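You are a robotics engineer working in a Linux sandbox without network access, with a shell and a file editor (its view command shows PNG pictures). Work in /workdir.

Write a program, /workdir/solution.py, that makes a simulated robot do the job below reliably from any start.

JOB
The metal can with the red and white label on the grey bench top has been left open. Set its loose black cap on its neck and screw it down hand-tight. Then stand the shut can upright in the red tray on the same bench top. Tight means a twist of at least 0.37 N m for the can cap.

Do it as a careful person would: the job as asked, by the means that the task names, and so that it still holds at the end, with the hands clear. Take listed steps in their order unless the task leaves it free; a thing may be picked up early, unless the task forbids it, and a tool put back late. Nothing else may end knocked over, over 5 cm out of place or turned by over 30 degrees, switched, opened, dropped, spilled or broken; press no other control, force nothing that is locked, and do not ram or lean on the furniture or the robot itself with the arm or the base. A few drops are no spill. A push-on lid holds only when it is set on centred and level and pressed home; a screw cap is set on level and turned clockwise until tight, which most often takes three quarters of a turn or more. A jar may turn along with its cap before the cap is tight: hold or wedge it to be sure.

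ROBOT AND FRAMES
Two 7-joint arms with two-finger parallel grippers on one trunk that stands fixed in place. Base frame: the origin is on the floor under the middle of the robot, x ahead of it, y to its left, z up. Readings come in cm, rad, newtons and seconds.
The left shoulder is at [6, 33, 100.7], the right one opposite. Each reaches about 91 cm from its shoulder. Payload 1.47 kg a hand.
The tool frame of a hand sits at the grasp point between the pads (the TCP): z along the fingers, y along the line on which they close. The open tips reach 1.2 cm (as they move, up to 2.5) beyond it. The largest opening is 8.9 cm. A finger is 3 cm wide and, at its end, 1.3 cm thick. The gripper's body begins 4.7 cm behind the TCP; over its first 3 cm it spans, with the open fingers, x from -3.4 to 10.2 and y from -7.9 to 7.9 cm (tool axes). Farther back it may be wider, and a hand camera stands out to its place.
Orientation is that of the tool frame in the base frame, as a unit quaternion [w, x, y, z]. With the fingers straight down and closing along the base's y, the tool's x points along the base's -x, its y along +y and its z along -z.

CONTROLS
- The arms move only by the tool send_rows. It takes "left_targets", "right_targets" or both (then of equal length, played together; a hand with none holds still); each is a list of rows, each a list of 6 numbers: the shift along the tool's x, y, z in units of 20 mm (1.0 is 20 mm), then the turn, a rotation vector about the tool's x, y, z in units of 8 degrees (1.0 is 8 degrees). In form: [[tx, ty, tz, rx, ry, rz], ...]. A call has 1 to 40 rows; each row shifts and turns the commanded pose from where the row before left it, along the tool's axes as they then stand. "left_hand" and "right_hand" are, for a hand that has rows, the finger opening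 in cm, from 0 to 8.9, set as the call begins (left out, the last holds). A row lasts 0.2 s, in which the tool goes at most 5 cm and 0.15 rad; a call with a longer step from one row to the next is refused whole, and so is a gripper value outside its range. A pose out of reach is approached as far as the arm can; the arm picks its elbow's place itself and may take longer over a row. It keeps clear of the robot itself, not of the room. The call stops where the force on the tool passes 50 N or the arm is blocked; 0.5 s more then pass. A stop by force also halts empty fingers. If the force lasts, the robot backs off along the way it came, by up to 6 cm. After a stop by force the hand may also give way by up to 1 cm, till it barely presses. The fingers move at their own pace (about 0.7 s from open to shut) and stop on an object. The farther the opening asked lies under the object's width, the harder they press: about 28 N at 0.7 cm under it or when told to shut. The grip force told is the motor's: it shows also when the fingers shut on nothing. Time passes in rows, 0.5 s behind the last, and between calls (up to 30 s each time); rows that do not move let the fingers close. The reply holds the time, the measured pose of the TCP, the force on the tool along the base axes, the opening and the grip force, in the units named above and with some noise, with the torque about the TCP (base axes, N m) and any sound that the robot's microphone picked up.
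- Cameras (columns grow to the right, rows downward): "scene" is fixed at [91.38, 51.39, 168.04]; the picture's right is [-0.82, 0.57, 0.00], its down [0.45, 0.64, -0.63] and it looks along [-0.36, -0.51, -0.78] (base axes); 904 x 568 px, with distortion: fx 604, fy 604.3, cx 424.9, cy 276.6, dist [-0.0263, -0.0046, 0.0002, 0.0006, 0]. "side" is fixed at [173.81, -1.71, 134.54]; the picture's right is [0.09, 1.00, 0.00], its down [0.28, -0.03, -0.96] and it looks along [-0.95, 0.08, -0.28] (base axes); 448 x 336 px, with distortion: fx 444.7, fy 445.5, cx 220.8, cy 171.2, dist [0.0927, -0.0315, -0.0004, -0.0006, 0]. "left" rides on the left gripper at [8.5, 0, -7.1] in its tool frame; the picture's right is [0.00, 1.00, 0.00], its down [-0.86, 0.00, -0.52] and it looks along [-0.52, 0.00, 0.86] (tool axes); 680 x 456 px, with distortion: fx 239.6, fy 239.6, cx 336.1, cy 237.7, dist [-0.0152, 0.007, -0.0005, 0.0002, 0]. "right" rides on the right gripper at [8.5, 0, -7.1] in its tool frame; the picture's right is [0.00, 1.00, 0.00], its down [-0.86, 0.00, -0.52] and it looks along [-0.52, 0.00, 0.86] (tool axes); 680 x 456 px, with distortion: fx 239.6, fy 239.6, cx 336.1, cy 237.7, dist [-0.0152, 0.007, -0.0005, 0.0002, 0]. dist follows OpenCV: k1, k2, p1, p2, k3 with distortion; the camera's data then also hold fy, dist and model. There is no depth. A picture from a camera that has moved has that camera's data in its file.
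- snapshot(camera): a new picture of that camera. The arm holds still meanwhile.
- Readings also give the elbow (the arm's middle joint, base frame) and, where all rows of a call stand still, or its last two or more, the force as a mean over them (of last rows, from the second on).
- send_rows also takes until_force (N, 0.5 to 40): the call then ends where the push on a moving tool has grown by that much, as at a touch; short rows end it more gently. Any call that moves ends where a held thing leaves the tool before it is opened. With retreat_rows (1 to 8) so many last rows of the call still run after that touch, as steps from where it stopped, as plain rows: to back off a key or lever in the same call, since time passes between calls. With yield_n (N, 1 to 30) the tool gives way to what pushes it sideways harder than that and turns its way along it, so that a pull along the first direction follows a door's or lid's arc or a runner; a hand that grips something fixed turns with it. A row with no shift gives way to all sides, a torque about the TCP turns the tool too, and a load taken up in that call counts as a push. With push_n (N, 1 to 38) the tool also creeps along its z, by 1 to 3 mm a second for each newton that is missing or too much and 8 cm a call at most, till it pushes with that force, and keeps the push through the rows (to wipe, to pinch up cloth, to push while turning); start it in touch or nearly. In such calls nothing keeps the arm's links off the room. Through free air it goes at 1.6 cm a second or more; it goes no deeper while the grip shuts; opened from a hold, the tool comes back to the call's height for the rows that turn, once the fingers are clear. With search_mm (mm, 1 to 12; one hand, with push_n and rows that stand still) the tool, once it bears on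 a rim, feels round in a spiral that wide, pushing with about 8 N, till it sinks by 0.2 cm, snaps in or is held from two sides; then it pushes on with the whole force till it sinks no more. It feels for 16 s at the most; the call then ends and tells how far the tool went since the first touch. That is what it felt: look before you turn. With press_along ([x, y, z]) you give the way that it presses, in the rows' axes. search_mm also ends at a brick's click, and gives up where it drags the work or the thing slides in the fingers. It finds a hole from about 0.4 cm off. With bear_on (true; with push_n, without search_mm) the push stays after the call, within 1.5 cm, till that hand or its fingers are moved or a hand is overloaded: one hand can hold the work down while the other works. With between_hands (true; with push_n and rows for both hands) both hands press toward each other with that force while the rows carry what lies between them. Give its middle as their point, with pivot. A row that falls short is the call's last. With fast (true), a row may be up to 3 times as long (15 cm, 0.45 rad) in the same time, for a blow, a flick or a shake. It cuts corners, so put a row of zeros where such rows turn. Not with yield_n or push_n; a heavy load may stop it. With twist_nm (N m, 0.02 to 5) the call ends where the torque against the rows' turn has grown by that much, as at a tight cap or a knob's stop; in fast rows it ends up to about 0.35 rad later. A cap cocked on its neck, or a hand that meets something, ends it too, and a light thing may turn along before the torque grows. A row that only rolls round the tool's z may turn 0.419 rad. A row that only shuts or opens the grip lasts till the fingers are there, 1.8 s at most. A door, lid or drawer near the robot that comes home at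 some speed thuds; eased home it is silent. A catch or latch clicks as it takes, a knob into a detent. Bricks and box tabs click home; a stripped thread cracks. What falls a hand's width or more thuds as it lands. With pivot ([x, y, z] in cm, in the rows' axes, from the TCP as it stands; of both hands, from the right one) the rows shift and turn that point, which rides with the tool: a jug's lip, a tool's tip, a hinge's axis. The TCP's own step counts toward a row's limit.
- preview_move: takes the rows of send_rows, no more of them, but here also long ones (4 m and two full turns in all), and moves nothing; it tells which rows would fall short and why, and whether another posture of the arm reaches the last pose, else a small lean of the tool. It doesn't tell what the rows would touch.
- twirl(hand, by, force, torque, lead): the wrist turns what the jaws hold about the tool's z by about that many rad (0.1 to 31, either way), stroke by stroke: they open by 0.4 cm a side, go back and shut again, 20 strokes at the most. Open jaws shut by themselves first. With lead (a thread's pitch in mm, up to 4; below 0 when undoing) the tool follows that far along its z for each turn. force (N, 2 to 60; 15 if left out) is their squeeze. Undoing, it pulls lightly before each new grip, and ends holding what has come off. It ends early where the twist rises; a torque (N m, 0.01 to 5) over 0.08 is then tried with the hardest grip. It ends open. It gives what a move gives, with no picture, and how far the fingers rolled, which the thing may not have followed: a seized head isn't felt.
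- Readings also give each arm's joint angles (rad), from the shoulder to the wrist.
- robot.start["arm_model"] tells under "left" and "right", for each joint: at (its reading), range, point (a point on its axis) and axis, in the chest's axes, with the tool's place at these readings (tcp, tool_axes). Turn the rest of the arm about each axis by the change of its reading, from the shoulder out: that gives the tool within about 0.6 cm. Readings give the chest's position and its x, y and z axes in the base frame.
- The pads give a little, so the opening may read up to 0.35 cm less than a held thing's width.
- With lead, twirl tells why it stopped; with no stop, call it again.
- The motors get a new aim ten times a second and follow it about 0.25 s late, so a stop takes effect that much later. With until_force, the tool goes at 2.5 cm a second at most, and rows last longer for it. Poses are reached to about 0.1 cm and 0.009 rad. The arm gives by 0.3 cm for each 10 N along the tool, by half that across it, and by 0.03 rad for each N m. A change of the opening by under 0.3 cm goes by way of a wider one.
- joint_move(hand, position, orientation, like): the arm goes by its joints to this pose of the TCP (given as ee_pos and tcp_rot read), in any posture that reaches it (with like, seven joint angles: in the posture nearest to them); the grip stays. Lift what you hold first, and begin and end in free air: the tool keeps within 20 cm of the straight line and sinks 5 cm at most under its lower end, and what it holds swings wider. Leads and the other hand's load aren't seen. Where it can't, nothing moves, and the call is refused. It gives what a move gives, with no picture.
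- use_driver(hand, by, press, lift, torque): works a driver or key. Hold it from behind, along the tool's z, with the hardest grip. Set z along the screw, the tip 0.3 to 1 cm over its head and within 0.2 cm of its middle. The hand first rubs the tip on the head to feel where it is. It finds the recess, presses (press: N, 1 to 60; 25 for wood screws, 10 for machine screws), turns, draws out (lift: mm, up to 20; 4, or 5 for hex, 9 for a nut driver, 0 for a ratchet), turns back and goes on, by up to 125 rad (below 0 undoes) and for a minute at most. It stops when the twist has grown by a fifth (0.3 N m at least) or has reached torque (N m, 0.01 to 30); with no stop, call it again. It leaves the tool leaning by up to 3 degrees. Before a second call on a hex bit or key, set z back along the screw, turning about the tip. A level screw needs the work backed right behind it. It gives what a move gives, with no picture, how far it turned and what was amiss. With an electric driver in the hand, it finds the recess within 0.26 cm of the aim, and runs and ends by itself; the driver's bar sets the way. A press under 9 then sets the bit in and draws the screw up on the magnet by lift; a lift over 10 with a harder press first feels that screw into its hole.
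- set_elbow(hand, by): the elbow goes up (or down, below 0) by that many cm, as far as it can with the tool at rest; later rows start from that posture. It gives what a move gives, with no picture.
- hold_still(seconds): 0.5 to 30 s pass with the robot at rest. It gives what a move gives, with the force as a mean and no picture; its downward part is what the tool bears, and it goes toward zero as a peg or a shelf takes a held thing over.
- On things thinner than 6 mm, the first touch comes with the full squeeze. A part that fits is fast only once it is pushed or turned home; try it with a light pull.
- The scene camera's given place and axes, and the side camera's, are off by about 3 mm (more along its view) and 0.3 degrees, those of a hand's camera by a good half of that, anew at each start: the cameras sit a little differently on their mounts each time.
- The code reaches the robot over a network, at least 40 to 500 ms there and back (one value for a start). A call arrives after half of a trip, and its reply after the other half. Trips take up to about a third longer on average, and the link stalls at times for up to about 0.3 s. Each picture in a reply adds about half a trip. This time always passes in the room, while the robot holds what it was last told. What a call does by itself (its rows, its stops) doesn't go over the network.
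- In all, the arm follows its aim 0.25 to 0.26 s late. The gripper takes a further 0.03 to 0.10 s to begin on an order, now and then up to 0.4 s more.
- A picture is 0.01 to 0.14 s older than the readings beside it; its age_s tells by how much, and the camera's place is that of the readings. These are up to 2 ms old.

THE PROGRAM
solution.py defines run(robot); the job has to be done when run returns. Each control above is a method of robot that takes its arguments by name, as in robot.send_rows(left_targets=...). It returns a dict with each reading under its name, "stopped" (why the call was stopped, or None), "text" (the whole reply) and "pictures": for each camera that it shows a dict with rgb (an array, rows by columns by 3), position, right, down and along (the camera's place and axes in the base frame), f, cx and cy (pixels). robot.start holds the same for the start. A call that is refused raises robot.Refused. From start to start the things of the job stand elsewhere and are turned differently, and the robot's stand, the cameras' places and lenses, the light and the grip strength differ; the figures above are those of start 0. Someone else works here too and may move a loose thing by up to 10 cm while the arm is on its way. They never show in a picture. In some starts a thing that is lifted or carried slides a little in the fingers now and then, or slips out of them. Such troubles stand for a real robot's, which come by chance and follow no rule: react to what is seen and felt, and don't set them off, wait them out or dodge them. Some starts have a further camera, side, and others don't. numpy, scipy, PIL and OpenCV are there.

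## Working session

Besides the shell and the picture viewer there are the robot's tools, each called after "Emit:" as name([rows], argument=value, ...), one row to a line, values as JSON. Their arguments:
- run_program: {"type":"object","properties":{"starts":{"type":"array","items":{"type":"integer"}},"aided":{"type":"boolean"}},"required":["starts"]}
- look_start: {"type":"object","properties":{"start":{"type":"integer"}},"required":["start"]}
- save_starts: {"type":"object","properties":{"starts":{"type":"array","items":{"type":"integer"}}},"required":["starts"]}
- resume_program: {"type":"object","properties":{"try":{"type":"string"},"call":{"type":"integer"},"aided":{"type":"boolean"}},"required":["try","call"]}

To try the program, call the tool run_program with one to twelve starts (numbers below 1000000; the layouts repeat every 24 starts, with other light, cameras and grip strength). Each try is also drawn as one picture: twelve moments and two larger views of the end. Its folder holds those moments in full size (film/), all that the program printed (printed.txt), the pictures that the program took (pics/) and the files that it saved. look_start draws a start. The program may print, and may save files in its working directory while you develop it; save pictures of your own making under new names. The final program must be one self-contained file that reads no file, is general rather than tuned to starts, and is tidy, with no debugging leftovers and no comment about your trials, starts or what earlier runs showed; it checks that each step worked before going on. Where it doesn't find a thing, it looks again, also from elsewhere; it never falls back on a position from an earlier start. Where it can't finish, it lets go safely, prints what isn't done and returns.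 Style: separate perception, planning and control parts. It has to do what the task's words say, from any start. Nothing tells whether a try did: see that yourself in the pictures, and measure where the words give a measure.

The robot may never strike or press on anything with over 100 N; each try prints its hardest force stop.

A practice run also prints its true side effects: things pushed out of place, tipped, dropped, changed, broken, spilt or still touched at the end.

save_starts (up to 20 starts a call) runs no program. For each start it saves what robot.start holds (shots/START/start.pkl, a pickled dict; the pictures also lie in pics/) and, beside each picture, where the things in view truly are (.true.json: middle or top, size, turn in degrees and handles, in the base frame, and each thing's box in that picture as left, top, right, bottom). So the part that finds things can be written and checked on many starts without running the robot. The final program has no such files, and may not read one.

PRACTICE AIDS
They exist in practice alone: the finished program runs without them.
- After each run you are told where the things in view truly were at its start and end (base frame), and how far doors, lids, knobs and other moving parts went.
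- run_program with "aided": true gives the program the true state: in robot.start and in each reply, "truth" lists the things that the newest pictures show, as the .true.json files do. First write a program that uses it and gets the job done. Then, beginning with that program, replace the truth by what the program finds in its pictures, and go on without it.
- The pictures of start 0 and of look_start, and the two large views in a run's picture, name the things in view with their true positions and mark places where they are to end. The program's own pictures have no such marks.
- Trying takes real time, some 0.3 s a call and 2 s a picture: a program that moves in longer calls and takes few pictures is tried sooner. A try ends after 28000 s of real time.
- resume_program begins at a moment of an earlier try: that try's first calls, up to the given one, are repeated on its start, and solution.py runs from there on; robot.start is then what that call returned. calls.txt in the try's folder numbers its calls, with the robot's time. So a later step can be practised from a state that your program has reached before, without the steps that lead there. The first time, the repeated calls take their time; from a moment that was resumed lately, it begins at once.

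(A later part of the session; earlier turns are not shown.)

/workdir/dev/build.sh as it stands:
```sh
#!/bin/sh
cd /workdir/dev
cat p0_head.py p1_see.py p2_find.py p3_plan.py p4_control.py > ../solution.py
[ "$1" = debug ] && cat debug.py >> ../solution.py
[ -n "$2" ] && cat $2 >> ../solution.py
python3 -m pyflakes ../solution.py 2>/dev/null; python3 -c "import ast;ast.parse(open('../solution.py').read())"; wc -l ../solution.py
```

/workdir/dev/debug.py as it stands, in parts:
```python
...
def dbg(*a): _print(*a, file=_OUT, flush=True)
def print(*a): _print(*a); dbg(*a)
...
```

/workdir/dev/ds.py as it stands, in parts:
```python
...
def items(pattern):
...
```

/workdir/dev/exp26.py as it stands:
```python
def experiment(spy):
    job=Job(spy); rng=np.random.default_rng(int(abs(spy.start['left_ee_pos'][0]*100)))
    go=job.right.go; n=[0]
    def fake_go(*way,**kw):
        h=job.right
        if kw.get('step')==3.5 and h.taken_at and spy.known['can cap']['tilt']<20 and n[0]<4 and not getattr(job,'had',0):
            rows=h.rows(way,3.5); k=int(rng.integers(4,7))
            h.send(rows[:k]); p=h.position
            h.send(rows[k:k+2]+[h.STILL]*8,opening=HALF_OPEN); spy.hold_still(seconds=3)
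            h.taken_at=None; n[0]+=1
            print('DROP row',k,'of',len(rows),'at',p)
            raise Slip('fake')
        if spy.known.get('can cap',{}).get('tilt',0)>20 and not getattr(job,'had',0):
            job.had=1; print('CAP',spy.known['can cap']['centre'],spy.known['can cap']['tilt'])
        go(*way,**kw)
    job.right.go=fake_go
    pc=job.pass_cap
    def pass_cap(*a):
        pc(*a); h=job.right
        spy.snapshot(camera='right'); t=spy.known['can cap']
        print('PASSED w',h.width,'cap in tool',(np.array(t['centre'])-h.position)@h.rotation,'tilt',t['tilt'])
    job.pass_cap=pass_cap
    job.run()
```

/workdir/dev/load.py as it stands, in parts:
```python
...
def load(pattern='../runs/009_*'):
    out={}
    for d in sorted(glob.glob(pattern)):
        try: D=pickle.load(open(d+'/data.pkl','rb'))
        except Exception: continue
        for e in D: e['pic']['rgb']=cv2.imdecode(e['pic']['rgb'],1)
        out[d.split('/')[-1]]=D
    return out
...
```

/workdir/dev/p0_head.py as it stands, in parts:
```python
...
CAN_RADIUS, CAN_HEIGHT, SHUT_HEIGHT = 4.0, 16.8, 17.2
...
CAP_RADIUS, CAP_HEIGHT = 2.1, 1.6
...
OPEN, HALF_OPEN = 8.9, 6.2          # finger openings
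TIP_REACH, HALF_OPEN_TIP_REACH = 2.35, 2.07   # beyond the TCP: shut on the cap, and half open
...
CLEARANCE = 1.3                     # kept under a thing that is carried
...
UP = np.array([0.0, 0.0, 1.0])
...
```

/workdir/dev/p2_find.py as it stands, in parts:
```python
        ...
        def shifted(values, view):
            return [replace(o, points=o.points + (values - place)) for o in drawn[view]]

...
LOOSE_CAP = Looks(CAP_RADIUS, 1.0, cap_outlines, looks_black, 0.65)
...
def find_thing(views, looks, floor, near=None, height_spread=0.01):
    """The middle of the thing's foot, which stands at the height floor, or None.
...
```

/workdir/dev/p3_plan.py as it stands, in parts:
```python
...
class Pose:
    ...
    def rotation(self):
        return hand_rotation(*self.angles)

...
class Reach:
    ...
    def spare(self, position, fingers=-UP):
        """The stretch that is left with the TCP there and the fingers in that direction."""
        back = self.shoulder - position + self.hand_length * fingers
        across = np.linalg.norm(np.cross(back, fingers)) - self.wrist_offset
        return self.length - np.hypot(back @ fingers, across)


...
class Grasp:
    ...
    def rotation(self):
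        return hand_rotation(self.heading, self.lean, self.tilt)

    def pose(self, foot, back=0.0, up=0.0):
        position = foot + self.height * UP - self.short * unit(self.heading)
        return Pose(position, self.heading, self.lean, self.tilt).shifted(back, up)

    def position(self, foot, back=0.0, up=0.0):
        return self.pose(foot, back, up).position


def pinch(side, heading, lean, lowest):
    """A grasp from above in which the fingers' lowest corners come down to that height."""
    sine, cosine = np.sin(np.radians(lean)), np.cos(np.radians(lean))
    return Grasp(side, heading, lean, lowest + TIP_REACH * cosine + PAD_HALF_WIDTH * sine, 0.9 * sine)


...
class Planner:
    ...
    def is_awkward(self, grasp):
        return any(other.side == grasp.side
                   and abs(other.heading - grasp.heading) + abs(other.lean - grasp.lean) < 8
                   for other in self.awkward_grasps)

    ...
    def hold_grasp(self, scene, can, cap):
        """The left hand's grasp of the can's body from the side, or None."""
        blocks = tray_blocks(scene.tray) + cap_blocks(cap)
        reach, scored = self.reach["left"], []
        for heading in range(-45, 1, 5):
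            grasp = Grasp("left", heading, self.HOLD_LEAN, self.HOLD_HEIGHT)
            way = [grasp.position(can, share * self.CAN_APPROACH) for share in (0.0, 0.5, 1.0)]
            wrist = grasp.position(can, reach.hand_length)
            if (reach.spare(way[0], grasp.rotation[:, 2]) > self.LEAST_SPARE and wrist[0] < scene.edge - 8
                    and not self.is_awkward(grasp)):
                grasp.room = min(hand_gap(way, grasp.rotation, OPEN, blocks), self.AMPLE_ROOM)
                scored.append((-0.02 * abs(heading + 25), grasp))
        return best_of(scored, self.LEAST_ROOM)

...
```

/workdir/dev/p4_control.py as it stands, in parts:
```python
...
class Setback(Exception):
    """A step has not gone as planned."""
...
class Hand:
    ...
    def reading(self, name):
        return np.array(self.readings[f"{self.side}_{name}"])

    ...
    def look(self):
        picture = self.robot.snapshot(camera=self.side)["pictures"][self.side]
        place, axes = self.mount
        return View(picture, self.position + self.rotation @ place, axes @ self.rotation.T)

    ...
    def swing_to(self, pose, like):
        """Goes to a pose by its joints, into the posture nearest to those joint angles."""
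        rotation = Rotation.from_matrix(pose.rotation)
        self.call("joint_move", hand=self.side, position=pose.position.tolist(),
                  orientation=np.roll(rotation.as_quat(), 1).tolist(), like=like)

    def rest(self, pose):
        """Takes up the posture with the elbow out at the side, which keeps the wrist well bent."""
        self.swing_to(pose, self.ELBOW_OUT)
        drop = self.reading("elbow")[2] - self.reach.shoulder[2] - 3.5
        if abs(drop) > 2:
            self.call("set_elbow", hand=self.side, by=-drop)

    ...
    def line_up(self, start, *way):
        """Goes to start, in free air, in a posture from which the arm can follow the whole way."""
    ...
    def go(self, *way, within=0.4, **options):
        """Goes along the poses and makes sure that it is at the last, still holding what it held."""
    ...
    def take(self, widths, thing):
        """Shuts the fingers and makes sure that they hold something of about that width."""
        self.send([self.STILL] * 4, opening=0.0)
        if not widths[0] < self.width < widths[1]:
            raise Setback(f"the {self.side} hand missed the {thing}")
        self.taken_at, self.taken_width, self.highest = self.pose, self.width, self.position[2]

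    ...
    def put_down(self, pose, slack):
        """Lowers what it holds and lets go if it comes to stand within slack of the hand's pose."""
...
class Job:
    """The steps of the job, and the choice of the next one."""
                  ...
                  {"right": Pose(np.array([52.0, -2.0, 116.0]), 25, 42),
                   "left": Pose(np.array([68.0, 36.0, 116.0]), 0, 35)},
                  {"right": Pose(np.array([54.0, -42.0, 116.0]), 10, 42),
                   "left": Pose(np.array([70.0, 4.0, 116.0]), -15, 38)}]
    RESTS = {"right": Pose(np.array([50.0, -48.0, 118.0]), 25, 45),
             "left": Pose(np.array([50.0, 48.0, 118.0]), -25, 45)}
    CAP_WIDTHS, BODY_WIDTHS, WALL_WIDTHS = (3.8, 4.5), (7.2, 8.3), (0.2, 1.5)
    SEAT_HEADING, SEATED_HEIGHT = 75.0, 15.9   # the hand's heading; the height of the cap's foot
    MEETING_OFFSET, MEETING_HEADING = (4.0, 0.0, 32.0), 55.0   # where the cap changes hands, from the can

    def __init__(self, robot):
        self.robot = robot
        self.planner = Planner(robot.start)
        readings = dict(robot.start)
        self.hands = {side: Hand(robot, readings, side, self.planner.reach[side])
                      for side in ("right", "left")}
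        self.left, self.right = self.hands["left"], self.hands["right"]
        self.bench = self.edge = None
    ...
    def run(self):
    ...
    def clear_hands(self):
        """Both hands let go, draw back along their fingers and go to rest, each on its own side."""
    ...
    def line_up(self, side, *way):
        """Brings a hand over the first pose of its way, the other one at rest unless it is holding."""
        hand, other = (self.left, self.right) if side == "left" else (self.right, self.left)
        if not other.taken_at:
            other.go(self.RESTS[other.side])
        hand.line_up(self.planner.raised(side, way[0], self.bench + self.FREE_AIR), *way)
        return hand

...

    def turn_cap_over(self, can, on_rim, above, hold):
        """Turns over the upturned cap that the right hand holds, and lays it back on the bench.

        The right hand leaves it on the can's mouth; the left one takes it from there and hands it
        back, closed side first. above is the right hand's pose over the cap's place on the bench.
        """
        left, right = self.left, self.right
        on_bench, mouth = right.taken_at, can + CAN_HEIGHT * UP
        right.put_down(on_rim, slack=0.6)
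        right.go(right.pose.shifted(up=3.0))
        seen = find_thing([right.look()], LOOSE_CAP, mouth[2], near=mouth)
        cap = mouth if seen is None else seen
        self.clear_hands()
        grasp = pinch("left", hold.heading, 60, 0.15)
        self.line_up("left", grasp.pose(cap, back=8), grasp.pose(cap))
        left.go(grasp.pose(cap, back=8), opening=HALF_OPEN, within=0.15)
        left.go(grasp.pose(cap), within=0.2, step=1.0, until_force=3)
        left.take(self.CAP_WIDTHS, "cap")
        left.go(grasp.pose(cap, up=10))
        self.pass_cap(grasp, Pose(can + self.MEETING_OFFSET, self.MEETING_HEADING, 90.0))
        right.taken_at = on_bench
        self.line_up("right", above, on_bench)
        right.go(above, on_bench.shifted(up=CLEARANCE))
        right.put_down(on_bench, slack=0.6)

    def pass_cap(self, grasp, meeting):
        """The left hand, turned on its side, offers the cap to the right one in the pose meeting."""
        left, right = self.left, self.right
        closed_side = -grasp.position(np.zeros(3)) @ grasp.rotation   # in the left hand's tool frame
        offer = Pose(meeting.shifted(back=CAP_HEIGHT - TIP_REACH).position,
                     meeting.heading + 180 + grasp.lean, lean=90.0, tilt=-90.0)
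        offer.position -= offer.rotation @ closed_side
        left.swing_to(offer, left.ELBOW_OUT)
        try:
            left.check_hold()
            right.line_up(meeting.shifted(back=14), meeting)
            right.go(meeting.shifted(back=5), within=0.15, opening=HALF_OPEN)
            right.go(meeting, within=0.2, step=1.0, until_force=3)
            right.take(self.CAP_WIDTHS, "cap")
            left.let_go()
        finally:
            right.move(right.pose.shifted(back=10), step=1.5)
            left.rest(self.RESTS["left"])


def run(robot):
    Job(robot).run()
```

Emit:
run_program(starts=[514], aided=true)

```text
start 514: the program ran to its end; ended at 343 s after 173 calls; force stops 0; side effects: none; picture: runs/068_start514/film.png
truly, at the start (base frame, cm): empty cement can middle [73.4, -10.2, 88.4], turned -84.0 degrees; red parts tray middle [70.0, 6.5, 84.2], turned 8.0 degrees; can cap middle [67.0, -20.0, 80.8], turned -90.0 degrees
truly, at the end (base frame, cm): empty cement can middle [70.3, 6.7, 88.8], turned -78.0 degrees; red parts tray middle [70.0, 6.5, 84.2], turned 8.0 degrees; can cap middle [70.3, 6.7, 96.8], turned 14.0 degrees
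truly, parts that move: left out button slides from 0 (shut) to 4 (open) mm: -0 at the start, -0 to -0 on the way, -0 at the end; left in button slides from 0 (shut) to 4 (open) mm: -0 at the start, -0 to -0 on the way, -0 at the end; right out button slides from 0 (shut) to 4 (open) mm: -0 at the start, -0 to -0 on the way, -0 at the end; right in button slides from 0 (shut) to 4 (open) mm: -0 at the start, -0 to -0 on the way, -0 at the end
The cap is tightened to 0.67 N m.
Done: the can is shut tight and stands in the tray.
```

```bash
cd /workdir; grep -l "pickle.load\|snapshot(camera=s" dev/exp*.py; cat dev/exp20.py | head -30; sed -n '85,135p' runs/067_start514/calls.txt | awk '{printf "%s:%s:%s ", $1,$2,substr($4,1,5)}' | fold -w 220; ls runs | grep -i resum; python3 - <<'E'
import json,glob,numpy as np
for f in sorted(glob.glob('/workdir/runs/067_start514/pics/*.json')):
    j=json.load(open(f)); 
    if j['position'][2]<122: print(f[-14:],np.round(j['position'],1),np.round(j['along'],2))
E
```

```text
dev/exp12.py
dev/exp13.py
dev/exp17.py
dev/exp20.py
def experiment(spy):
    import glob
    now = dict(spy.start)
    for d in sorted(glob.glob('/workdir/runs/040_start*')):
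        D = pickle.load(open(d + '/data.pkl', 'rb'))
        last = D['log'][-1]['read']
        if np.allclose(last['right_joint angles'], now['right_joint angles'], atol=0.004) and np.allclose(last['left_joint angles'], now['left_joint angles'], atol=0.004):
            print('from', d); break
    spy.start = D['start']
    job = Job(spy); job.right.readings.update({k: v for k, v in now.items() if k != 'pictures'})
    job.run()
85:159.6:snaps 86:162.4:send_ 87:163.9:send_ 88:164.8:send_ 89:166.6:send_ 90:166.7:snaps 91:170.1:send_ 92:171.8:send_ 93:173.7:send_ 94:174.5:send_ 95:177.7:send_ 96:179.1:joint 97:180.5:set_e 98:181.9:send_ 99:183.7:s
end_ 100:185.5:send_ 101:190.6:send_ 102:195.3:joint 103:196.7:set_e 104:199.3:send_ 105:201.8:send_ 106:201.8:snaps 107:202.0:snaps 108:206.2:send_ 109:208.2:send_ 110:208.3:snaps 111:208.5:snaps 112:218.9:send_ 113:220
.9:send_ 114:221.0:previ 115:222.2:send_ 116:222.3:snaps 117:223.8:send_ 118:223.9:snaps 119:225.3:send_ 120:226.1:send_ 121:229.5:send_ 122:230.3:send_ 123:231.9:send_ 124:232.7:send_ 125:234.1:send_ 126:235.7:send_ 127
:237.1:send_ 128:238.9:send_ 129:240.3:send_ 130:243.5:send_ 131:244.9:joint 132:246.3:set_e 133:247.8:joint 134:249.2:set_e 135:251.8:send_ 000_right.json [ 31.4 -23.6 118. ] [ 0.52  0.   -0.86]
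017_right.json [ 52.2 -23.3 109.7] [ 0.24  0.05 -0.97]
020_right.json [ 64.  -21.   97.3] [ 0.23  0.05 -0.97]
052_right.json [ 61.3 -14.2 112.7] [ 0.38  0.13 -0.91]
054_right.json [ 64.2 -13.4 106.8] [ 0.39  0.13 -0.91]
/091_left.json [ 44.2 -13.3 109.7] [ 0.78 -0.07 -0.62]
/094_left.json [ 47.7 -13.6  97.8] [ 0.79 -0.07 -0.61]
102_right.json [ 63.9 -15.2 109.6] [-0.13 -0.5  -0.86]
104_right.json [ 72.8 -35.3 109.2] [-0.46  0.25 -0.85]
107_right.json [ 72.5 -35.1  94.6] [-0.45  0.24 -0.86]
112_right.json [ 72.8 -35.2  89.5] [-0.46  0.24 -0.85]
143_right.json [ 51.5 -18.9 112.7] [ 0.38  0.12 -0.92]
145_right.json [ 54.6 -17.9 107.2] [ 0.39  0.12 -0.91]
195_right.json [ 48.2 -16.  113. ] [ 0.37  0.15 -0.91]
197_right.json [ 51.  -14.8 106.8] [ 0.37  0.15 -0.92]
/228_left.json [ 40.5  -9.6 109.9] [ 0.78 -0.13 -0.62]
/251_left.json [ 40.5  -9.5 109.9] [ 0.78 -0.14 -0.62]
/274_left.json [ 40.3  -9.6 109.9] [ 0.78 -0.13 -0.62]
/276_left.json [ 44.  -10.3  97.6] [ 0.78 -0.13 -0.62]
285_right.json [ 60.  -13.4 109.3] [-0.14 -0.5  -0.86]
287_right.json [ 75.1 -24.2 109.4] [-0.52  0.06 -0.85]
290_right.json [ 75.2 -24.3  94.6] [-0.52  0.06 -0.85]
295_right.json [ 74.9 -24.1  89.5] [-0.52  0.05 -0.85]
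323_right.json [ 59.9 -37.2 109.6] [ 0.08  0.22 -0.97]
325_right.json [ 64.  -25.7  97.4] [ 0.08  0.22 -0.97]
/355_left.json [ 40.4  -9.6 110. ] [ 0.77 -0.14 -0.62]
/357_left.json [ 44.1 -10.3  97.6] [ 0.77 -0.14 -0.62]
364_right.json [ 59.8 -13.2 109.3] [-0.13 -0.5  -0.86]
366_right.json [ 73.8 -31.8 109.4] [-0.52 -0.01 -0.85]
368_right.json [ 73.6 -32.   94.5] [-0.52 -0.01 -0.85]
374_right.json [ 73.8 -31.8  89.5] [-0.52 -0.01 -0.85]
380_right.json [ 68.6 -13.2 109.2] [-0.51 -0.01 -0.86]
/426_left.json [ 40.5  -9.5 110. ] [ 0.77 -0.13 -0.62]
/428_left.json [ 45.2 -11.   97.5] [ 0.78 -0.14 -0.62]
/449_left.json [ 40.4  -9.8 109.8] [ 0.77 -0.13 -0.62]
/471_left.json [ 40.3  -9.5 109.9] [ 0.77 -0.14 -0.62]
```

```bash
cd /workdir/dev; cat > exp33.py <<'E'
def experiment(spy):
    now = dict(spy.start)
    spy.start = pickle.load(open('/workdir/runs/068_start514/data.pkl', 'rb'))['start']
    job = Job(spy); job.right.readings.update({k: v for k, v in now.items() if k != 'pictures'})
    job.run()
E
./build.sh debug exp33.py; grep -m1 read_scene ../runs/068_start514/log.txt
```

```text
1697 ../solution.py
      read_scene -> Scene(bench=np.float64(79.81481716959703), edge=55.0, tray=Tray(centre=array([70.19,  6.56, 79.76]), heading=np.float64(7.892784031265081)), can=array([ 73.56, -10.19,  79.81]), cap=array([ 67.09, -20.01,  79.81]), cap_axis=None, can_axis=None) (2.4s)
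```

Emit:
resume_program(try="067_start514", call=134, aided=true)

```text
start 514: the program ran to its end; ended at 379 s after 67 calls; force stops 0; side effects: none; picture: runs/069_start514/film.png
truly, at the start (base frame, cm): empty cement can middle [73.4, -10.2, 88.4], turned -84.0 degrees; red parts tray middle [70.0, 6.5, 84.2], turned 8.0 degrees; can cap middle [67.0, -20.0, 80.8], turned -90.0 degrees
truly, at the end (base frame, cm): empty cement can middle [60.2, -11.3, 88.4], turned -88.0 degrees; red parts tray middle [70.0, 6.5, 84.2], turned 8.0 degrees; can cap middle [60.1, -11.0, 96.8], turned -88.0 degrees
truly, parts that move: left out button slides from 0 (shut) to 4 (open) mm: -0 at the start, -0 to -0 on the way, -0 at the end; left in button slides from 0 (shut) to 4 (open) mm: -0 at the start, -0 to -0 on the way, -0 at the end; right out button slides from 0 (shut) to 4 (open) mm: -0 at the start, -0 to -0 on the way, -0 at the end; right in button slides from 0 (shut) to 4 (open) mm: -0 at the start, -0 to -0 on the way, -0 at the end; enabling button slides from 0 (shut) to 4 (open) mm: -0 at the start, -0 to -0 on the way, -0 at the end
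Setback: could not find the can, its cap or the tray
Setback: could not find the can, its cap or the tray
Setback: could not find the can, its cap or the tray
Not done: the cap is not screwed tight and the can is not in the tray.
```

```bash
cd /workdir/dev; cat > exp34.py <<'E'
def experiment(spy):
    job=Job(spy); job.clear_hands(); job.bench=80.0; L,R=job.left,job.right
    def offer_for(grasp,meeting):
        closed_side = -grasp.position(np.zeros(3)) @ grasp.rotation
        offer = Pose(meeting.shifted(back=CAP_HEIGHT - TIP_REACH).position, meeting.heading + 180 + grasp.lean, lean=90.0, tilt=-90.0)
        offer.position -= offer.rotation @ closed_side
        return offer
    for x,y,hd in [(60,-13.2,-10),(60,-13.2,-25),(58,-20,-10),(58,-5,0),(60,-25,-25),(65,-13,-10),(65,-13,-40),(62,5,-10),(70,-25,-15),(57,-12,-5),(57,-12,-20),(63,-20,-5)]:
        can=np.array([x,y,80.]); mouth=can+CAN_HEIGHT*UP; grasp=pinch('left',hd,60,0.15); out=[]
        for name,place in (('rel4',can+[4,0,32]),('fix',np.array([70,-10,112.]))):
            try:
                job.line_up('left',grasp.pose(mouth,back=8,up=6),grasp.pose(mouth,up=10)); L.go(grasp.pose(mouth,up=10))
                q=L.reading('joint angles').round(1)
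                meeting=Pose(place,55.,90.)
                try: L.swing_to(offer_for(grasp,meeting),L.ELBOW_OUT); out.append((name,'ok',L.reading('joint angles').round(1)))
                except spy.Refused as e: out.append((name,'REFUSED'))
            except (Setback,spy.Refused) as e: out.append((name,str(e)))
            L.rest(job.RESTS['left'])
        print(x,y,hd,q,out)
E
./build.sh debug exp34.py
```

```text
1711 ../solution.py
```

Emit:
run_program(starts=[514], aided=true)

```text
start 514: the program ran to its end; ended at 382 s after 172 calls; force stops 0; side effects: none; picture: runs/070_start514/film.png
truly, at the start (base frame, cm): empty cement can middle [73.4, -10.2, 88.4], turned -84.0 degrees; red parts tray middle [70.0, 6.5, 84.2], turned 8.0 degrees; can cap middle [67.0, -20.0, 80.8], turned -90.0 degrees
truly, at the end (base frame, cm): empty cement can middle [73.4, -10.2, 88.4], turned -84.0 degrees; red parts tray middle [70.0, 6.5, 84.2], turned 8.0 degrees
truly, parts that move: left out button slides from 0 (shut) to 4 (open) mm: -0 at the start, -0 to -0 on the way, -0 at the end
60 -13.2 -10 [-0.1  0.7  1.4  1.7 -1.8  1.1  1.5] [('rel4', 'ok', array([-0.5,  1.3,  1.5,  1.8, -0.2, -0.2,  0.5])), ('fix', 'ok', array([-0.5,  1.2,  1.6,  1.6,  0.4, -0. , -0.1]))]
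60 -13.2 -25 [-0.3  1.   1.6  1.8 -1.9  1.   1.3] [('rel4', 'ok', array([-0.5,  1.3,  1.6,  1.8, -0.2, -0.2,  0.5])), ('fix', 'ok', array([-0.5,  1.2,  1.6,  1.6,  0.4, -0. , -0.1]))]
58 -20 -10 [ 0.1  0.8  1.3  1.5 -1.8  1.2  1.5] [('rel4', 'ok', array([-0.3,  1.2,  1.6,  1.7,  0.1, -0.3,  0.2])), ('fix', 'ok', array([-0.5,  1.2,  1.6,  1.6,  0.4, -0. , -0.1]))]
58 -5 0 [-0.4  0.4  1.4  1.9 -1.6  1.1  1.7] [('rel4', 'ok', array([-0.8,  1.3,  1.7,  2. ,  0.2, -0.2,  0.1])), ('fix', 'ok', array([-0.5,  1.2,  1.6,  1.6,  0.4, -0. , -0.1]))]
60 -25 -25 [ 0.1  1.   1.4  1.3 -1.9  1.   1.3] [('rel4', 'ok', array([-0.1,  1.2,  1.5,  1.5,  0.1, -0.2,  0.3])), ('fix', 'ok', array([-0.5,  1.3,  1.6,  1.6,  0.4, -0. , -0.1]))]
65 -13 -10 [-0.1  0.9  1.4  1.5 -1.9  1.2  1.4] [('rel4', 'ok', array([-0.4,  1.2,  1.6,  1.6,  0.4, -0.1, -0.1])), ('fix', 'ok', array([-0.5,  1.2,  1.6,  1.6,  0.4, -0. , -0.1]))]
65 -13 -40 [-0.3  1.3  1.8  1.6 -2.   0.9  0.8] [('rel4', 'ok', array([-0.4,  1.3,  1.6,  1.6,  0.4, -0.1, -0.1])), ('fix', 'ok', array([-0.5,  1.2,  1.6,  1.6,  0.4, -0. , -0.1]))]
62 5 -10 [-0.9  1.   1.9  2.1 -2.   1.2  1.4] [('rel4', 'ok', array([-1. ,  1.2,  1.7,  2. ,  0.5,  0.1, -0.1])), ('fix', 'ok', array([-0.5,  1.2,  1.6,  1.6,  0.5, -0. , -0.1]))]
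70 -25 -15 [ 0.5  1.2  1.3  0.6 -2.   1.1  1. ] [('rel4', 'ok', array([ 0.3,  1.2,  0.9,  0.7,  0.9,  0.3, -0.2])), ('fix', 'ok', array([-0.5,  1.2,  1.6,  1.6,  0.5, -0. , -0.1]))]
57 -12 -5 [-0.2  0.6  1.4  1.7 -1.7  1.2  1.6] [('rel4', 'ok', array([-0.6,  1.2,  1.6,  2. ,  0.1, -0.3,  0.3])), ('fix', 'ok', array([-0.5,  1.2,  1.6,  1.6,  0.4, -0. , -0.1]))]
57 -12 -20 [-0.4  0.7  1.6  1.8 -1.8  1.   1.5] [('rel4', 'ok', array([-0.6,  1.3,  1.6,  2. ,  0.1, -0.3,  0.2])), ('fix', 'ok', array([-0.5,  1.2,  1.6,  1.6,  0.5, -0. , -0.1]))]
63 -20 -5 [ 0.3  0.9  1.2  1.2 -1.8  1.3  1.5] [('rel4', 'ok', array([-0.2,  1.3,  1.5,  1.5,  0.2, -0.2,  0.1])), ('fix', 'ok', array([-0.5,  1.3,  1.6,  1.6,  0.4, -0. , -0.1]))]
```

```bash
cd /workdir/dev; cat > exp35.py <<'E'
def experiment(spy):
    job=Job(spy); job.clear_hands(); job.bench=80.0; L=job.left
    for x in (57,60,63):
      for y in (-25,-18,-12,-5,2):
        row=[]
        for hd in (0,-10,-20,-30,-45):
            can=np.array([x,y,80.]); grasp=Grasp('left',hd,83.,7.)
            if job.planner.reach['left'].spare(grasp.position(can),grasp.rotation[:,2])<1: row.append('   -  '); continue
            lookout=grasp.pose(can,14,up=0.3*83-13); st='line'
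            try:
                job.line_up('left',lookout,grasp.pose(can,10),grasp.pose(can)); st='look'
                L.go(lookout); st='back'; L.go(grasp.pose(can,10)); st='b7'; L.go(grasp.pose(can,7),within=.15); st='in'
                L.go(grasp.pose(can),within=.2,step=1.0,until_force=4); st='ok'
            except (Setback,spy.Refused) as e: dbg('FAIL',x,y,hd,st,e)
            row.append(f'{st:6s}'); job.clear_hands()
        print(x,y,*row)
E
./build.sh debug exp35.py
```

```text
1708 ../solution.py
```

Emit:
run_program(starts=[518], aided=true)

```text
start 518: the program ran to its end; ended at 2167 s after 1050 calls; force stops 0; side effects: none; picture: runs/071_start518/film.png
truly, at the start (base frame, cm): empty cement can middle [79.8, 9.1, 88.4], turned 152.0 degrees; red parts tray middle [67.0, 30.9, 84.2], turned -78.0 degrees
truly, at the end (base frame, cm): empty cement can middle [79.8, 9.1, 88.4], turned 152.0 degrees; red parts tray middle [67.0, 30.9, 84.2], turned -78.0 degrees
truly, parts that move: left out button slides from 0 (shut) to 4 (open) mm: -0 at the start, -0 to -0 on the way, -0 at the end; right out button slides from 0 (shut) to 4 (open) mm: -0 at the start, -0 to -0 on the way, -0 at the end; left in button slides from 0 (shut) to 4 (open) mm: -0 at the start, -0 to -0 on the way, -0 at the end
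57 -25 line   line   ok     ok     ok    
57 -18 line   line   ok     ok     ok    
57 -12 line   line   ok     ok     ok    
57 -5 line   line   ok     ok     ok    
57 2 ok     ok     ok     ok     ok    
60 -25 ok     ok     ok     ok     ok    
60 -18 line   ok     ok     ok     ok    
60 -12 line   ok     ok     ok     ok    
60 -5 line   ok     ok     ok     ok    
60 2 ok     ok     ok     ok     ok    
63 -25 ok     ok     ok     ok     ok    
63 -18 ok     ok     ok     ok     ok    
63 -12 ok     ok     ok     ok     ok    
63 -5 ok     ok     ok     ok     ok    
63 2 ok     ok     ok     ok     ok
```

```bash
cd /workdir/dev; cat t_rand2.py; cat t_rand.py | head -60
```

```text
from dl import *
from multiprocessing import Pool
import collections
L=pickle.load(open('layouts.pkl','rb')); P=Planner(L[0][1])
def sample(rng):
    while 1:
        edge=rng.choice([55,60,60,65]); cap=np.array([edge+12+rng.normal(0,.3),rng.choice([-15,-20,-25])+rng.normal(0,.3),80])
        can=np.array([rng.uniform(edge+5,min(edge+29,90)),rng.uniform(-15,10),80]); T=Tray(np.array([edge+rng.uniform(10,18),rng.uniform(5,48),80]),rng.uniform(0,180))
        if T.corners()[:,0].min()>edge-2 and gap(can,tray_blocks(T))>6.5 and gap(cap,tray_blocks(T))>12:
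            sc=Scene(80,edge,T,can,cap); w=P.work_place(sc,None)
            if w is None: continue
            cap=w+[2,-10,0]+np.append(rng.normal(0,[7,10]),0)
            if apart(cap,w)>6.2 and gap(cap,tray_blocks(T))>2.2 and edge+1<cap[0]<edge+24: return Scene(80,edge,T,w,cap)
def work(seed):
    rng=np.random.default_rng(seed); sc=sample(rng); sc0=replace(sc); steps=[]
    err=lambda:rng.uniform(0,.35)*unit(rng.uniform(0,360))
    def mv(goal):
        if goal is None: steps.append('NOPLACE'); return False
        g=P.carry_grasp(sc,goal)
        if g is None: steps.append('NOGRASP'); return False
        steps.append('can'+('^' if P.carry_height(sc,goal)>8 else '')); sc.can=goal+err(); return True
    tight=False
    for k in range(12):
        if not tight:
            if P.work_room(sc,sc.can,sc.cap): tight=True; sc.cap=None; steps.append('shut'); continue
            place=P.work_place(sc,sc.cap)
            if place is None:
                place=P.work_place(sc,None)
                if place is None: steps.append('NOWORK'); break
                pp=P.parking_places(sc,place); pk=P.cap_shift(sc,pp)
                if pk is not None: sc.cap=pk[1]+err(); steps.append('cap'); continue
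                place=P.free_place_for_can(sc,pp); steps.append('free')
            if not mv(place): break
        elif not sc.tray.contains(sc.can):
            if not mv(P.next_place_for_shut_can(sc)): break
        else: steps.append('OK'); break
    return seed,sc0,' '.join(steps)
if __name__=='__main__':
    C=collections.Counter()
    with Pool(2) as p:
        for seed,sc,s in p.imap(work,range(int(sys.argv[1]),int(sys.argv[2]))):
            C[s]+=1
            if not s.endswith('OK') or len(s.split())>6: print(seed,sc,s,flush=True)
    for s,n in C.most_common(): print(n,s)
from dl import *
from multiprocessing import Pool
import collections
L=pickle.load(open('layouts.pkl','rb')); P=Planner(L[0][1])
def sample(rng):
    while 1:
        edge=rng.choice([55,60,60,65]); cap=np.array([edge+12+rng.normal(0,.3),rng.choice([-15,-20,-25])+rng.normal(0,.3),80])
        can=np.array([rng.uniform(edge+5,min(edge+29,90)),rng.uniform(-15,10),80]); T=Tray(np.array([edge+rng.uniform(10,18),rng.uniform(5,48),80]),rng.uniform(0,180))
        if T.corners()[:,0].min()>edge-2 and gap(can,tray_blocks(T))>6.5 and apart(can,cap)>9.5 and gap(cap,tray_blocks(T))>12: return Scene(80,edge,T,can,cap)
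def work(seed):
    rng=np.random.default_rng(seed); sc=sample(rng); sc0=replace(sc); steps=[]
    err=lambda:rng.uniform(0,.35)*unit(rng.uniform(0,360))
    def mv(goal):
        if goal is None: steps.append('NOPLACE'); return False
        g=P.carry_grasp(sc,goal)
        if g is None: steps.append('NOGRASP'); return False
        steps.append('can'+('^' if P.carry_height(sc,goal)>8 else '')); sc.can=goal+err(); return True
    tight=False
    for k in range(12):
        if not tight:
            if P.work_room(sc,sc.can,sc.cap): tight=True; sc.cap=None; steps.append('shut'); continue
            place=P.work_place(sc,sc.cap)
            if place is None:
                place=P.work_place(sc,None)
                if place is None: steps.append('NOWORK'); break
                pp=P.parking_places(sc,place); pk=P.cap_shift(sc,pp)
                if pk is not None: sc.cap=pk[1]+err(); steps.append('cap'); continue
                place=P.free_place_for_can(sc,pp); steps.append('free')
            if not mv(place): break
        elif not sc.tray.contains(sc.can):
            if not mv(P.next_place_for_shut_can(sc)): break
        else: steps.append('OK'); break
    return seed,sc0,' '.join(steps)
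if __name__=='__main__':
    C=collections.Counter()
    with Pool(2) as p:
        for seed,sc,s in p.imap(work,range(int(sys.argv[1]),int(sys.argv[2]))):
            C[s]+=1
            if not s.endswith('OK') or len(s.split())>6: print(seed,sc,s,flush=True)
    for s,n in C.most_common(): print(n,s)
```

```bash
cd /workdir/dev; cp p3_plan.py p3_plan.v10; cp p4_control.py p4_control.v10
export OMP_NUM_THREADS=1 OPENBLAS_NUM_THREADS=1
(time python3 t_rand.py 0 120) > /tmp/a1.txt 2>&1; (time python3 t_rand2.py 0 120) > /tmp/a2.txt 2>&1; cat /tmp/a1.txt /tmp/a2.txt | cut -c1-260
```

```text
Still running in the background as job /tmp/bash_jobs.1000/d9a5c6744cf2 (pid 12734).
```

```bash
cd /workdir/dev; python3 - <<'E'
s=open('p4_control.py').read()
old=s[s.index("    def turn_cap_over(self"):s.index("    def pass_cap(self")]
new='''    def turn_cap_over(self, can, on_rim, above, hold):
        """Turns over the upturned cap that the right hand holds, and lays it back on the bench.

        The right hand leaves it on the can's mouth; the left one takes it from there and hands it
        back, closed side first. above is the right hand's pose over the cap's place on the bench.
        """
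        right, on_bench = self.right, self.right.taken_at
        grasp = pinch("left", hold.heading, 60, 0.15)
        right.put_down(on_rim, slack=0.6)
        right.go(right.pose.shifted(up=3.0))
        for offset in self.MEETING_OFFSETS:
            self.clear_hands()
            try:
                self.take_cap_off_mouth(grasp, can + CAN_HEIGHT * UP)
                self.pass_cap(grasp, Pose(can + offset, self.MEETING_HEADING, 90.0))
                break
            except (Setback, self.robot.Refused) as setback:
                if isinstance(setback, Slip) or offset is self.MEETING_OFFSETS[-1]:
                    raise
        right.taken_at = on_bench
        self.line_up("right", above, on_bench)
        right.go(above, on_bench.shifted(up=CLEARANCE))
        right.put_down(on_bench, slack=0.6)

    def take_cap_off_mouth(self, grasp, mouth):
        hand = self.line_up(grasp.side, grasp.pose(mouth, back=8), grasp.pose(mouth))
        hand.go(grasp.pose(mouth, back=8), opening=HALF_OPEN, within=0.15)
        seen = find_thing([hand.look()], LOOSE_CAP, mouth[2], near=mouth)
        cap = mouth if seen is None else seen
        hand.go(grasp.pose(cap, back=5), within=0.15)
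        hand.go(grasp.pose(cap), within=0.2, step=1.0, until_force=3)
        hand.take(self.CAP_WIDTHS, "cap")
        hand.go(grasp.pose(cap, up=10))

'''
s=s.replace(old,new)
a='''    MEETING_OFFSET, MEETING_HEADING = (4.0, 0.0, 32.0), 55.0   # where the cap changes hands, from the can
'''
b='''    MEETING_OFFSETS = [(4.0, 0.0, 32.0), (8.0, 4.0, 33.0), (6.0, -4.0, 34.0)]   # from the can, for a handover
    MEETING_HEADING = 55.0
'''
assert a in s; s=s.replace(a,b)
open('p4_control.py','w').write(s)
E
```

```text
(no output)
```

```bash
cat /tmp/a1.txt /tmp/a2.txt | cut -c1-260
```

```text
86 can shut can can^ OK
25 cap can shut can can^ OK
5 shut can can^ OK
4 can shut can^ OK

real	3m37.750s
user	7m8.711s
sys	0m0.220s
5 Scene(bench=80, edge=np.int64(60), tray=Tray(centre=array([73.07, 22.56, 80.  ]), heading=8.14953490244013), can=array([ 68., -13.,  80.]), cap=array([75.24, -6.65, 80.  ]), cap_axis=None, can_axis=None) free can cap can shut can can^ OK
6 Scene(bench=80, edge=np.int64(60), tray=Tray(centre=array([75.06, 34.  , 80.  ]), heading=59.3934219693825), can=array([ 68., -12.,  80.]), cap=array([74.58, -7.03, 80.  ]), cap_axis=None, can_axis=None) free can cap can shut can can^ OK
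8 Scene(bench=80, edge=np.int64(60), tray=Tray(centre=array([73.13, 23.83, 80.  ]), heading=67.09480255608355), can=array([ 68., -12.,  80.]), cap=array([76.7 , -8.08, 80.  ]), cap_axis=None, can_axis=None) free can cap can shut can can^ OK
11 Scene(bench=80, edge=np.int64(60), tray=Tray(centre=array([70.14, 11.87, 80.  ]), heading=179.3584575971407), can=array([ 68., -12.,  80.]), cap=array([ 79.7 , -13.78,  80.  ]), cap_axis=None, can_axis=None) free can cap can shut can can^ OK
15 Scene(bench=80, edge=np.int64(55), tray=Tray(centre=array([72.11, 21.76, 80.  ]), heading=41.71322301908653), can=array([66., -7., 80.]), cap=array([71.73, -0.39, 80.  ]), cap_axis=None, can_axis=None) free can cap can shut can can^ OK
16 Scene(bench=80, edge=np.int64(65), tray=Tray(centre=array([80.53, 46.22, 80.  ]), heading=177.29729779499058), can=array([ 71., -23.,  80.]), cap=array([ 76.99, -27.28,  80.  ]), cap_axis=None, can_axis=None) free can cap can shut can can^ OK
18 Scene(bench=80, edge=np.int64(65), tray=Tray(centre=array([79.51, 32.71, 80.  ]), heading=103.83686343046963), can=array([ 71., -22.,  80.]), cap=array([84.28, -3.66, 80.  ]), cap_axis=None, can_axis=None) free can cap can shut can can^ OK
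26 Scene(bench=80, edge=np.int64(65), tray=Tray(centre=array([79.39, 32.28, 80.  ]), heading=30.455984836881484), can=array([ 71., -22.,  80.]), cap=array([ 82.58, -23.28,  80.  ]), cap_axis=None, can_axis=None) free can cap can shut can can^ OK
37 Scene(bench=80, edge=np.int64(55), tray=Tray(centre=array([68.6 , 47.17, 80.  ]), heading=11.597777409321372), can=array([63., -1., 80.]), cap=array([69.3 ,  3.94, 80.  ]), cap_axis=None, can_axis=None) free can cap can shut can can^ OK
45 Scene(bench=80, edge=np.int64(65), tray=Tray(centre=array([81.23, 39.23, 80.  ]), heading=107.05590078135619), can=array([ 71., -23.,  80.]), cap=array([ 66.76, -28.31,  80.  ]), cap_axis=None, can_axis=None) free can cap can shut can can^ OK
48 Scene(bench=80, edge=np.int64(65), tray=Tray(centre=array([77.79, 33.77, 80.  ]), heading=127.79711012247424), can=array([ 71., -22.,  80.]), cap=array([ 80.75, -27.74,  80.  ]), cap_axis=None, can_axis=None) free can cap can shut can can^ OK
50 Scene(bench=80, edge=np.int64(55), tray=Tray(centre=array([66.  ,  9.79, 80.  ]), heading=177.22321236823092), can=array([ 66., -10.,  80.]), cap=array([ 65.95, -17.41,  80.  ]), cap_axis=None, can_axis=None) free can cap can shut can^ OK
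55 Scene(bench=80, edge=np.int64(65), tray=Tray(centre=array([81.03, 35.28, 80.  ]), heading=170.47547809806048), can=array([ 71., -22.,  80.]), cap=array([ 78.67, -13.01,  80.  ]), cap_axis=None, can_axis=None) free can cap can shut can can^ OK
63 Scene(bench=80, edge=np.int64(60), tray=Tray(centre=array([71.38, 20.81, 80.  ]), heading=51.80631023445333), can=array([ 68., -12.,  80.]), cap=array([78.48,  2.12, 80.  ]), cap_axis=None, can_axis=None) free can cap can shut can can^ OK
72 Scene(bench=80, edge=np.int64(65), tray=Tray(centre=array([77.48, 29.65, 80.  ]), heading=9.34035166308547), can=array([ 71., -22.,  80.]), cap=array([ 75.25, -27.52,  80.  ]), cap_axis=None, can_axis=None) free can cap can shut can can^ OK
91 Scene(bench=80, edge=np.int64(60), tray=Tray(centre=array([73.81, 28.58, 80.  ]), heading=37.595953661456875), can=array([ 68., -12.,  80.]), cap=array([76.11, -3.52, 80.  ]), cap_axis=None, can_axis=None) free can cap can shut can can^ OK
100 Scene(bench=80, edge=np.int64(65), tray=Tray(centre=array([79.77, 38.98, 80.  ]), heading=163.8610886331815), can=array([ 71., -22.,  80.]), cap=array([ 78.22, -20.96,  80.  ]), cap_axis=None, can_axis=None) free can cap can shut can can^ OK
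101 Scene(bench=80, edge=np.int64(60), tray=Tray(centre=array([77.38, 42.38, 80.  ]), heading=65.54491673229411), can=array([ 68., -12.,  80.]), cap=array([ 74.95, -15.12,  80.  ]), cap_axis=None, can_axis=None) free can cap can shut can can^ OK
102 Scene(bench=80, edge=np.int64(55), tray=Tray(centre=array([72.95, 44.66, 80.  ]), heading=29.215722983948357), can=array([63., -1., 80.]), cap=array([70.3 ,  3.06, 80.  ]), cap_axis=None, can_axis=None) free can cap can shut can can^ OK
112 Scene(bench=80, edge=np.int64(55), tray=Tray(centre=array([68.97, 40.57, 80.  ]), heading=47.14179207428594), can=array([63., -1., 80.]), cap=array([62.72, 10.75, 80.  ]), cap_axis=None, can_axis=None) free can cap can shut can can^ OK
118 Scene(bench=80, edge=np.int64(60), tray=Tray(centre=array([75.74, 22.56, 80.  ]), heading=152.38190370553505), can=array([ 68., -12.,  80.]), cap=array([ 76.14, -14.84,  80.  ]), cap_axis=None, can_axis=None) free can cap can shut can can^ OK
50 shut can can^ OK
24 cap shut can can^ OK
23 can shut can can^ OK
20 free can cap can shut can can^ OK
1 free can cap can shut can^ OK
1 cap shut can^ OK
1 can shut can^ OK

real	8m28.093s
user	16m18.643s
sys	0m0.394s
```

```bash
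cd /workdir/dev; python3 - <<'E'
def sub(f,a,b):
    s=open(f).read(); assert a in s,(f,a); open(f,'w').write(s.replace(a,b))
sub('p3_plan.py','''            if (reach.spare(way[0], grasp.rotation[:, 2]) > self.LEAST_SPARE and wrist[0] < scene.edge - 8
                    and not self.is_awkward(grasp)):
''','''            cramped = can[0] - 0.3 * heading < 64.5   # close to the trunk, the arm has to come from the side
            if (reach.spare(way[0], grasp.rotation[:, 2]) > self.LEAST_SPARE and wrist[0] < scene.edge - 8
                    and not cramped and not self.is_awkward(grasp)):
''')
E
export OMP_NUM_THREADS=1 OPENBLAS_NUM_THREADS=1
sed -e 's/edge=rng.choice(\[55,60,60,65\])/edge=55/; s/rng.uniform(5,48)/rng.uniform(5,22)/' t_rand2.py > t_rand3.py; sed -e 's/edge=rng.choice(\[55,60,60,65\])/edge=55/; s/rng.uniform(5,48)/rng.uniform(5,22)/' t_rand.py > t_rand4.py
(time python3 t_rand4.py 0 80) > /tmp/b1.txt 2>&1; (time python3 t_rand3.py 0 100) > /tmp/b2.txt 2>&1; cat /tmp/b1.txt /tmp/b2.txt | grep -v "^[0-9]* Scene.*OK$" | cut -c1-260
```

```text
44 can shut can can^ OK
18 can shut can^ OK
8 shut can can^ OK
5 can^ shut can^ OK
2 shut can^ OK
1 cap can shut can can^ OK
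1 cap can shut can^ OK
1 cap shut can can^ OK

real	2m20.514s
user	4m35.830s
sys	0m0.221s
55 Scene(bench=80, edge=55, tray=Tray(centre=array([71.03, 16.97, 80.  ]), heading=170.47547809806048), can=array([64., -3., 80.]), cap=array([71.67,  5.99, 80.  ]), cap_axis=None, can_axis=None) free NOPLACE
63 Scene(bench=80, edge=55, tray=Tray(centre=array([66.38, 11.25, 80.  ]), heading=51.80631023445333), can=array([ 66., -14.,  80.]), cap=array([76.48,  0.12, 80.  ]), cap_axis=None, can_axis=None) free NOPLACE
40 shut can can^ OK
21 can shut can can^ OK
10 cap shut can can^ OK
9 shut can^ OK
9 can shut can^ OK
5 cap shut can^ OK
3 free can cap can shut can can^ OK
2 free NOPLACE
1 free can cap shut can can^ OK

real	4m48.695s
user	9m29.560s
sys	0m0.227s
```

```bash
cd /workdir/dev; python3 - <<'E'
s=open('exp26.py').read()
s=s.replace("    job.run()","""    mode=int(rng.integers(0,2)); left_swing=job.left.swing_to; take=job.right.take; used=[0]
    def swing_to(pose,like):
        if mode==0 and pose.tilt==-90 and not used[0]:
            used[0]=1; print('INJECT refusal'); raise spy.Refused('fake')
        left_swing(pose,like)
    def fake_take(widths,thing):
        if mode==1 and job.right.pose.lean>80 and not used[0]:
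            used[0]=1; print('INJECT miss'); raise Setback('fake miss')
        take(widths,thing)
    job.left.swing_to=swing_to; job.right.take=fake_take
    job.run()""")
open('exp36.py','w').write(s)
E
./build.sh debug exp36.py
```

```text
1736 ../solution.py
```

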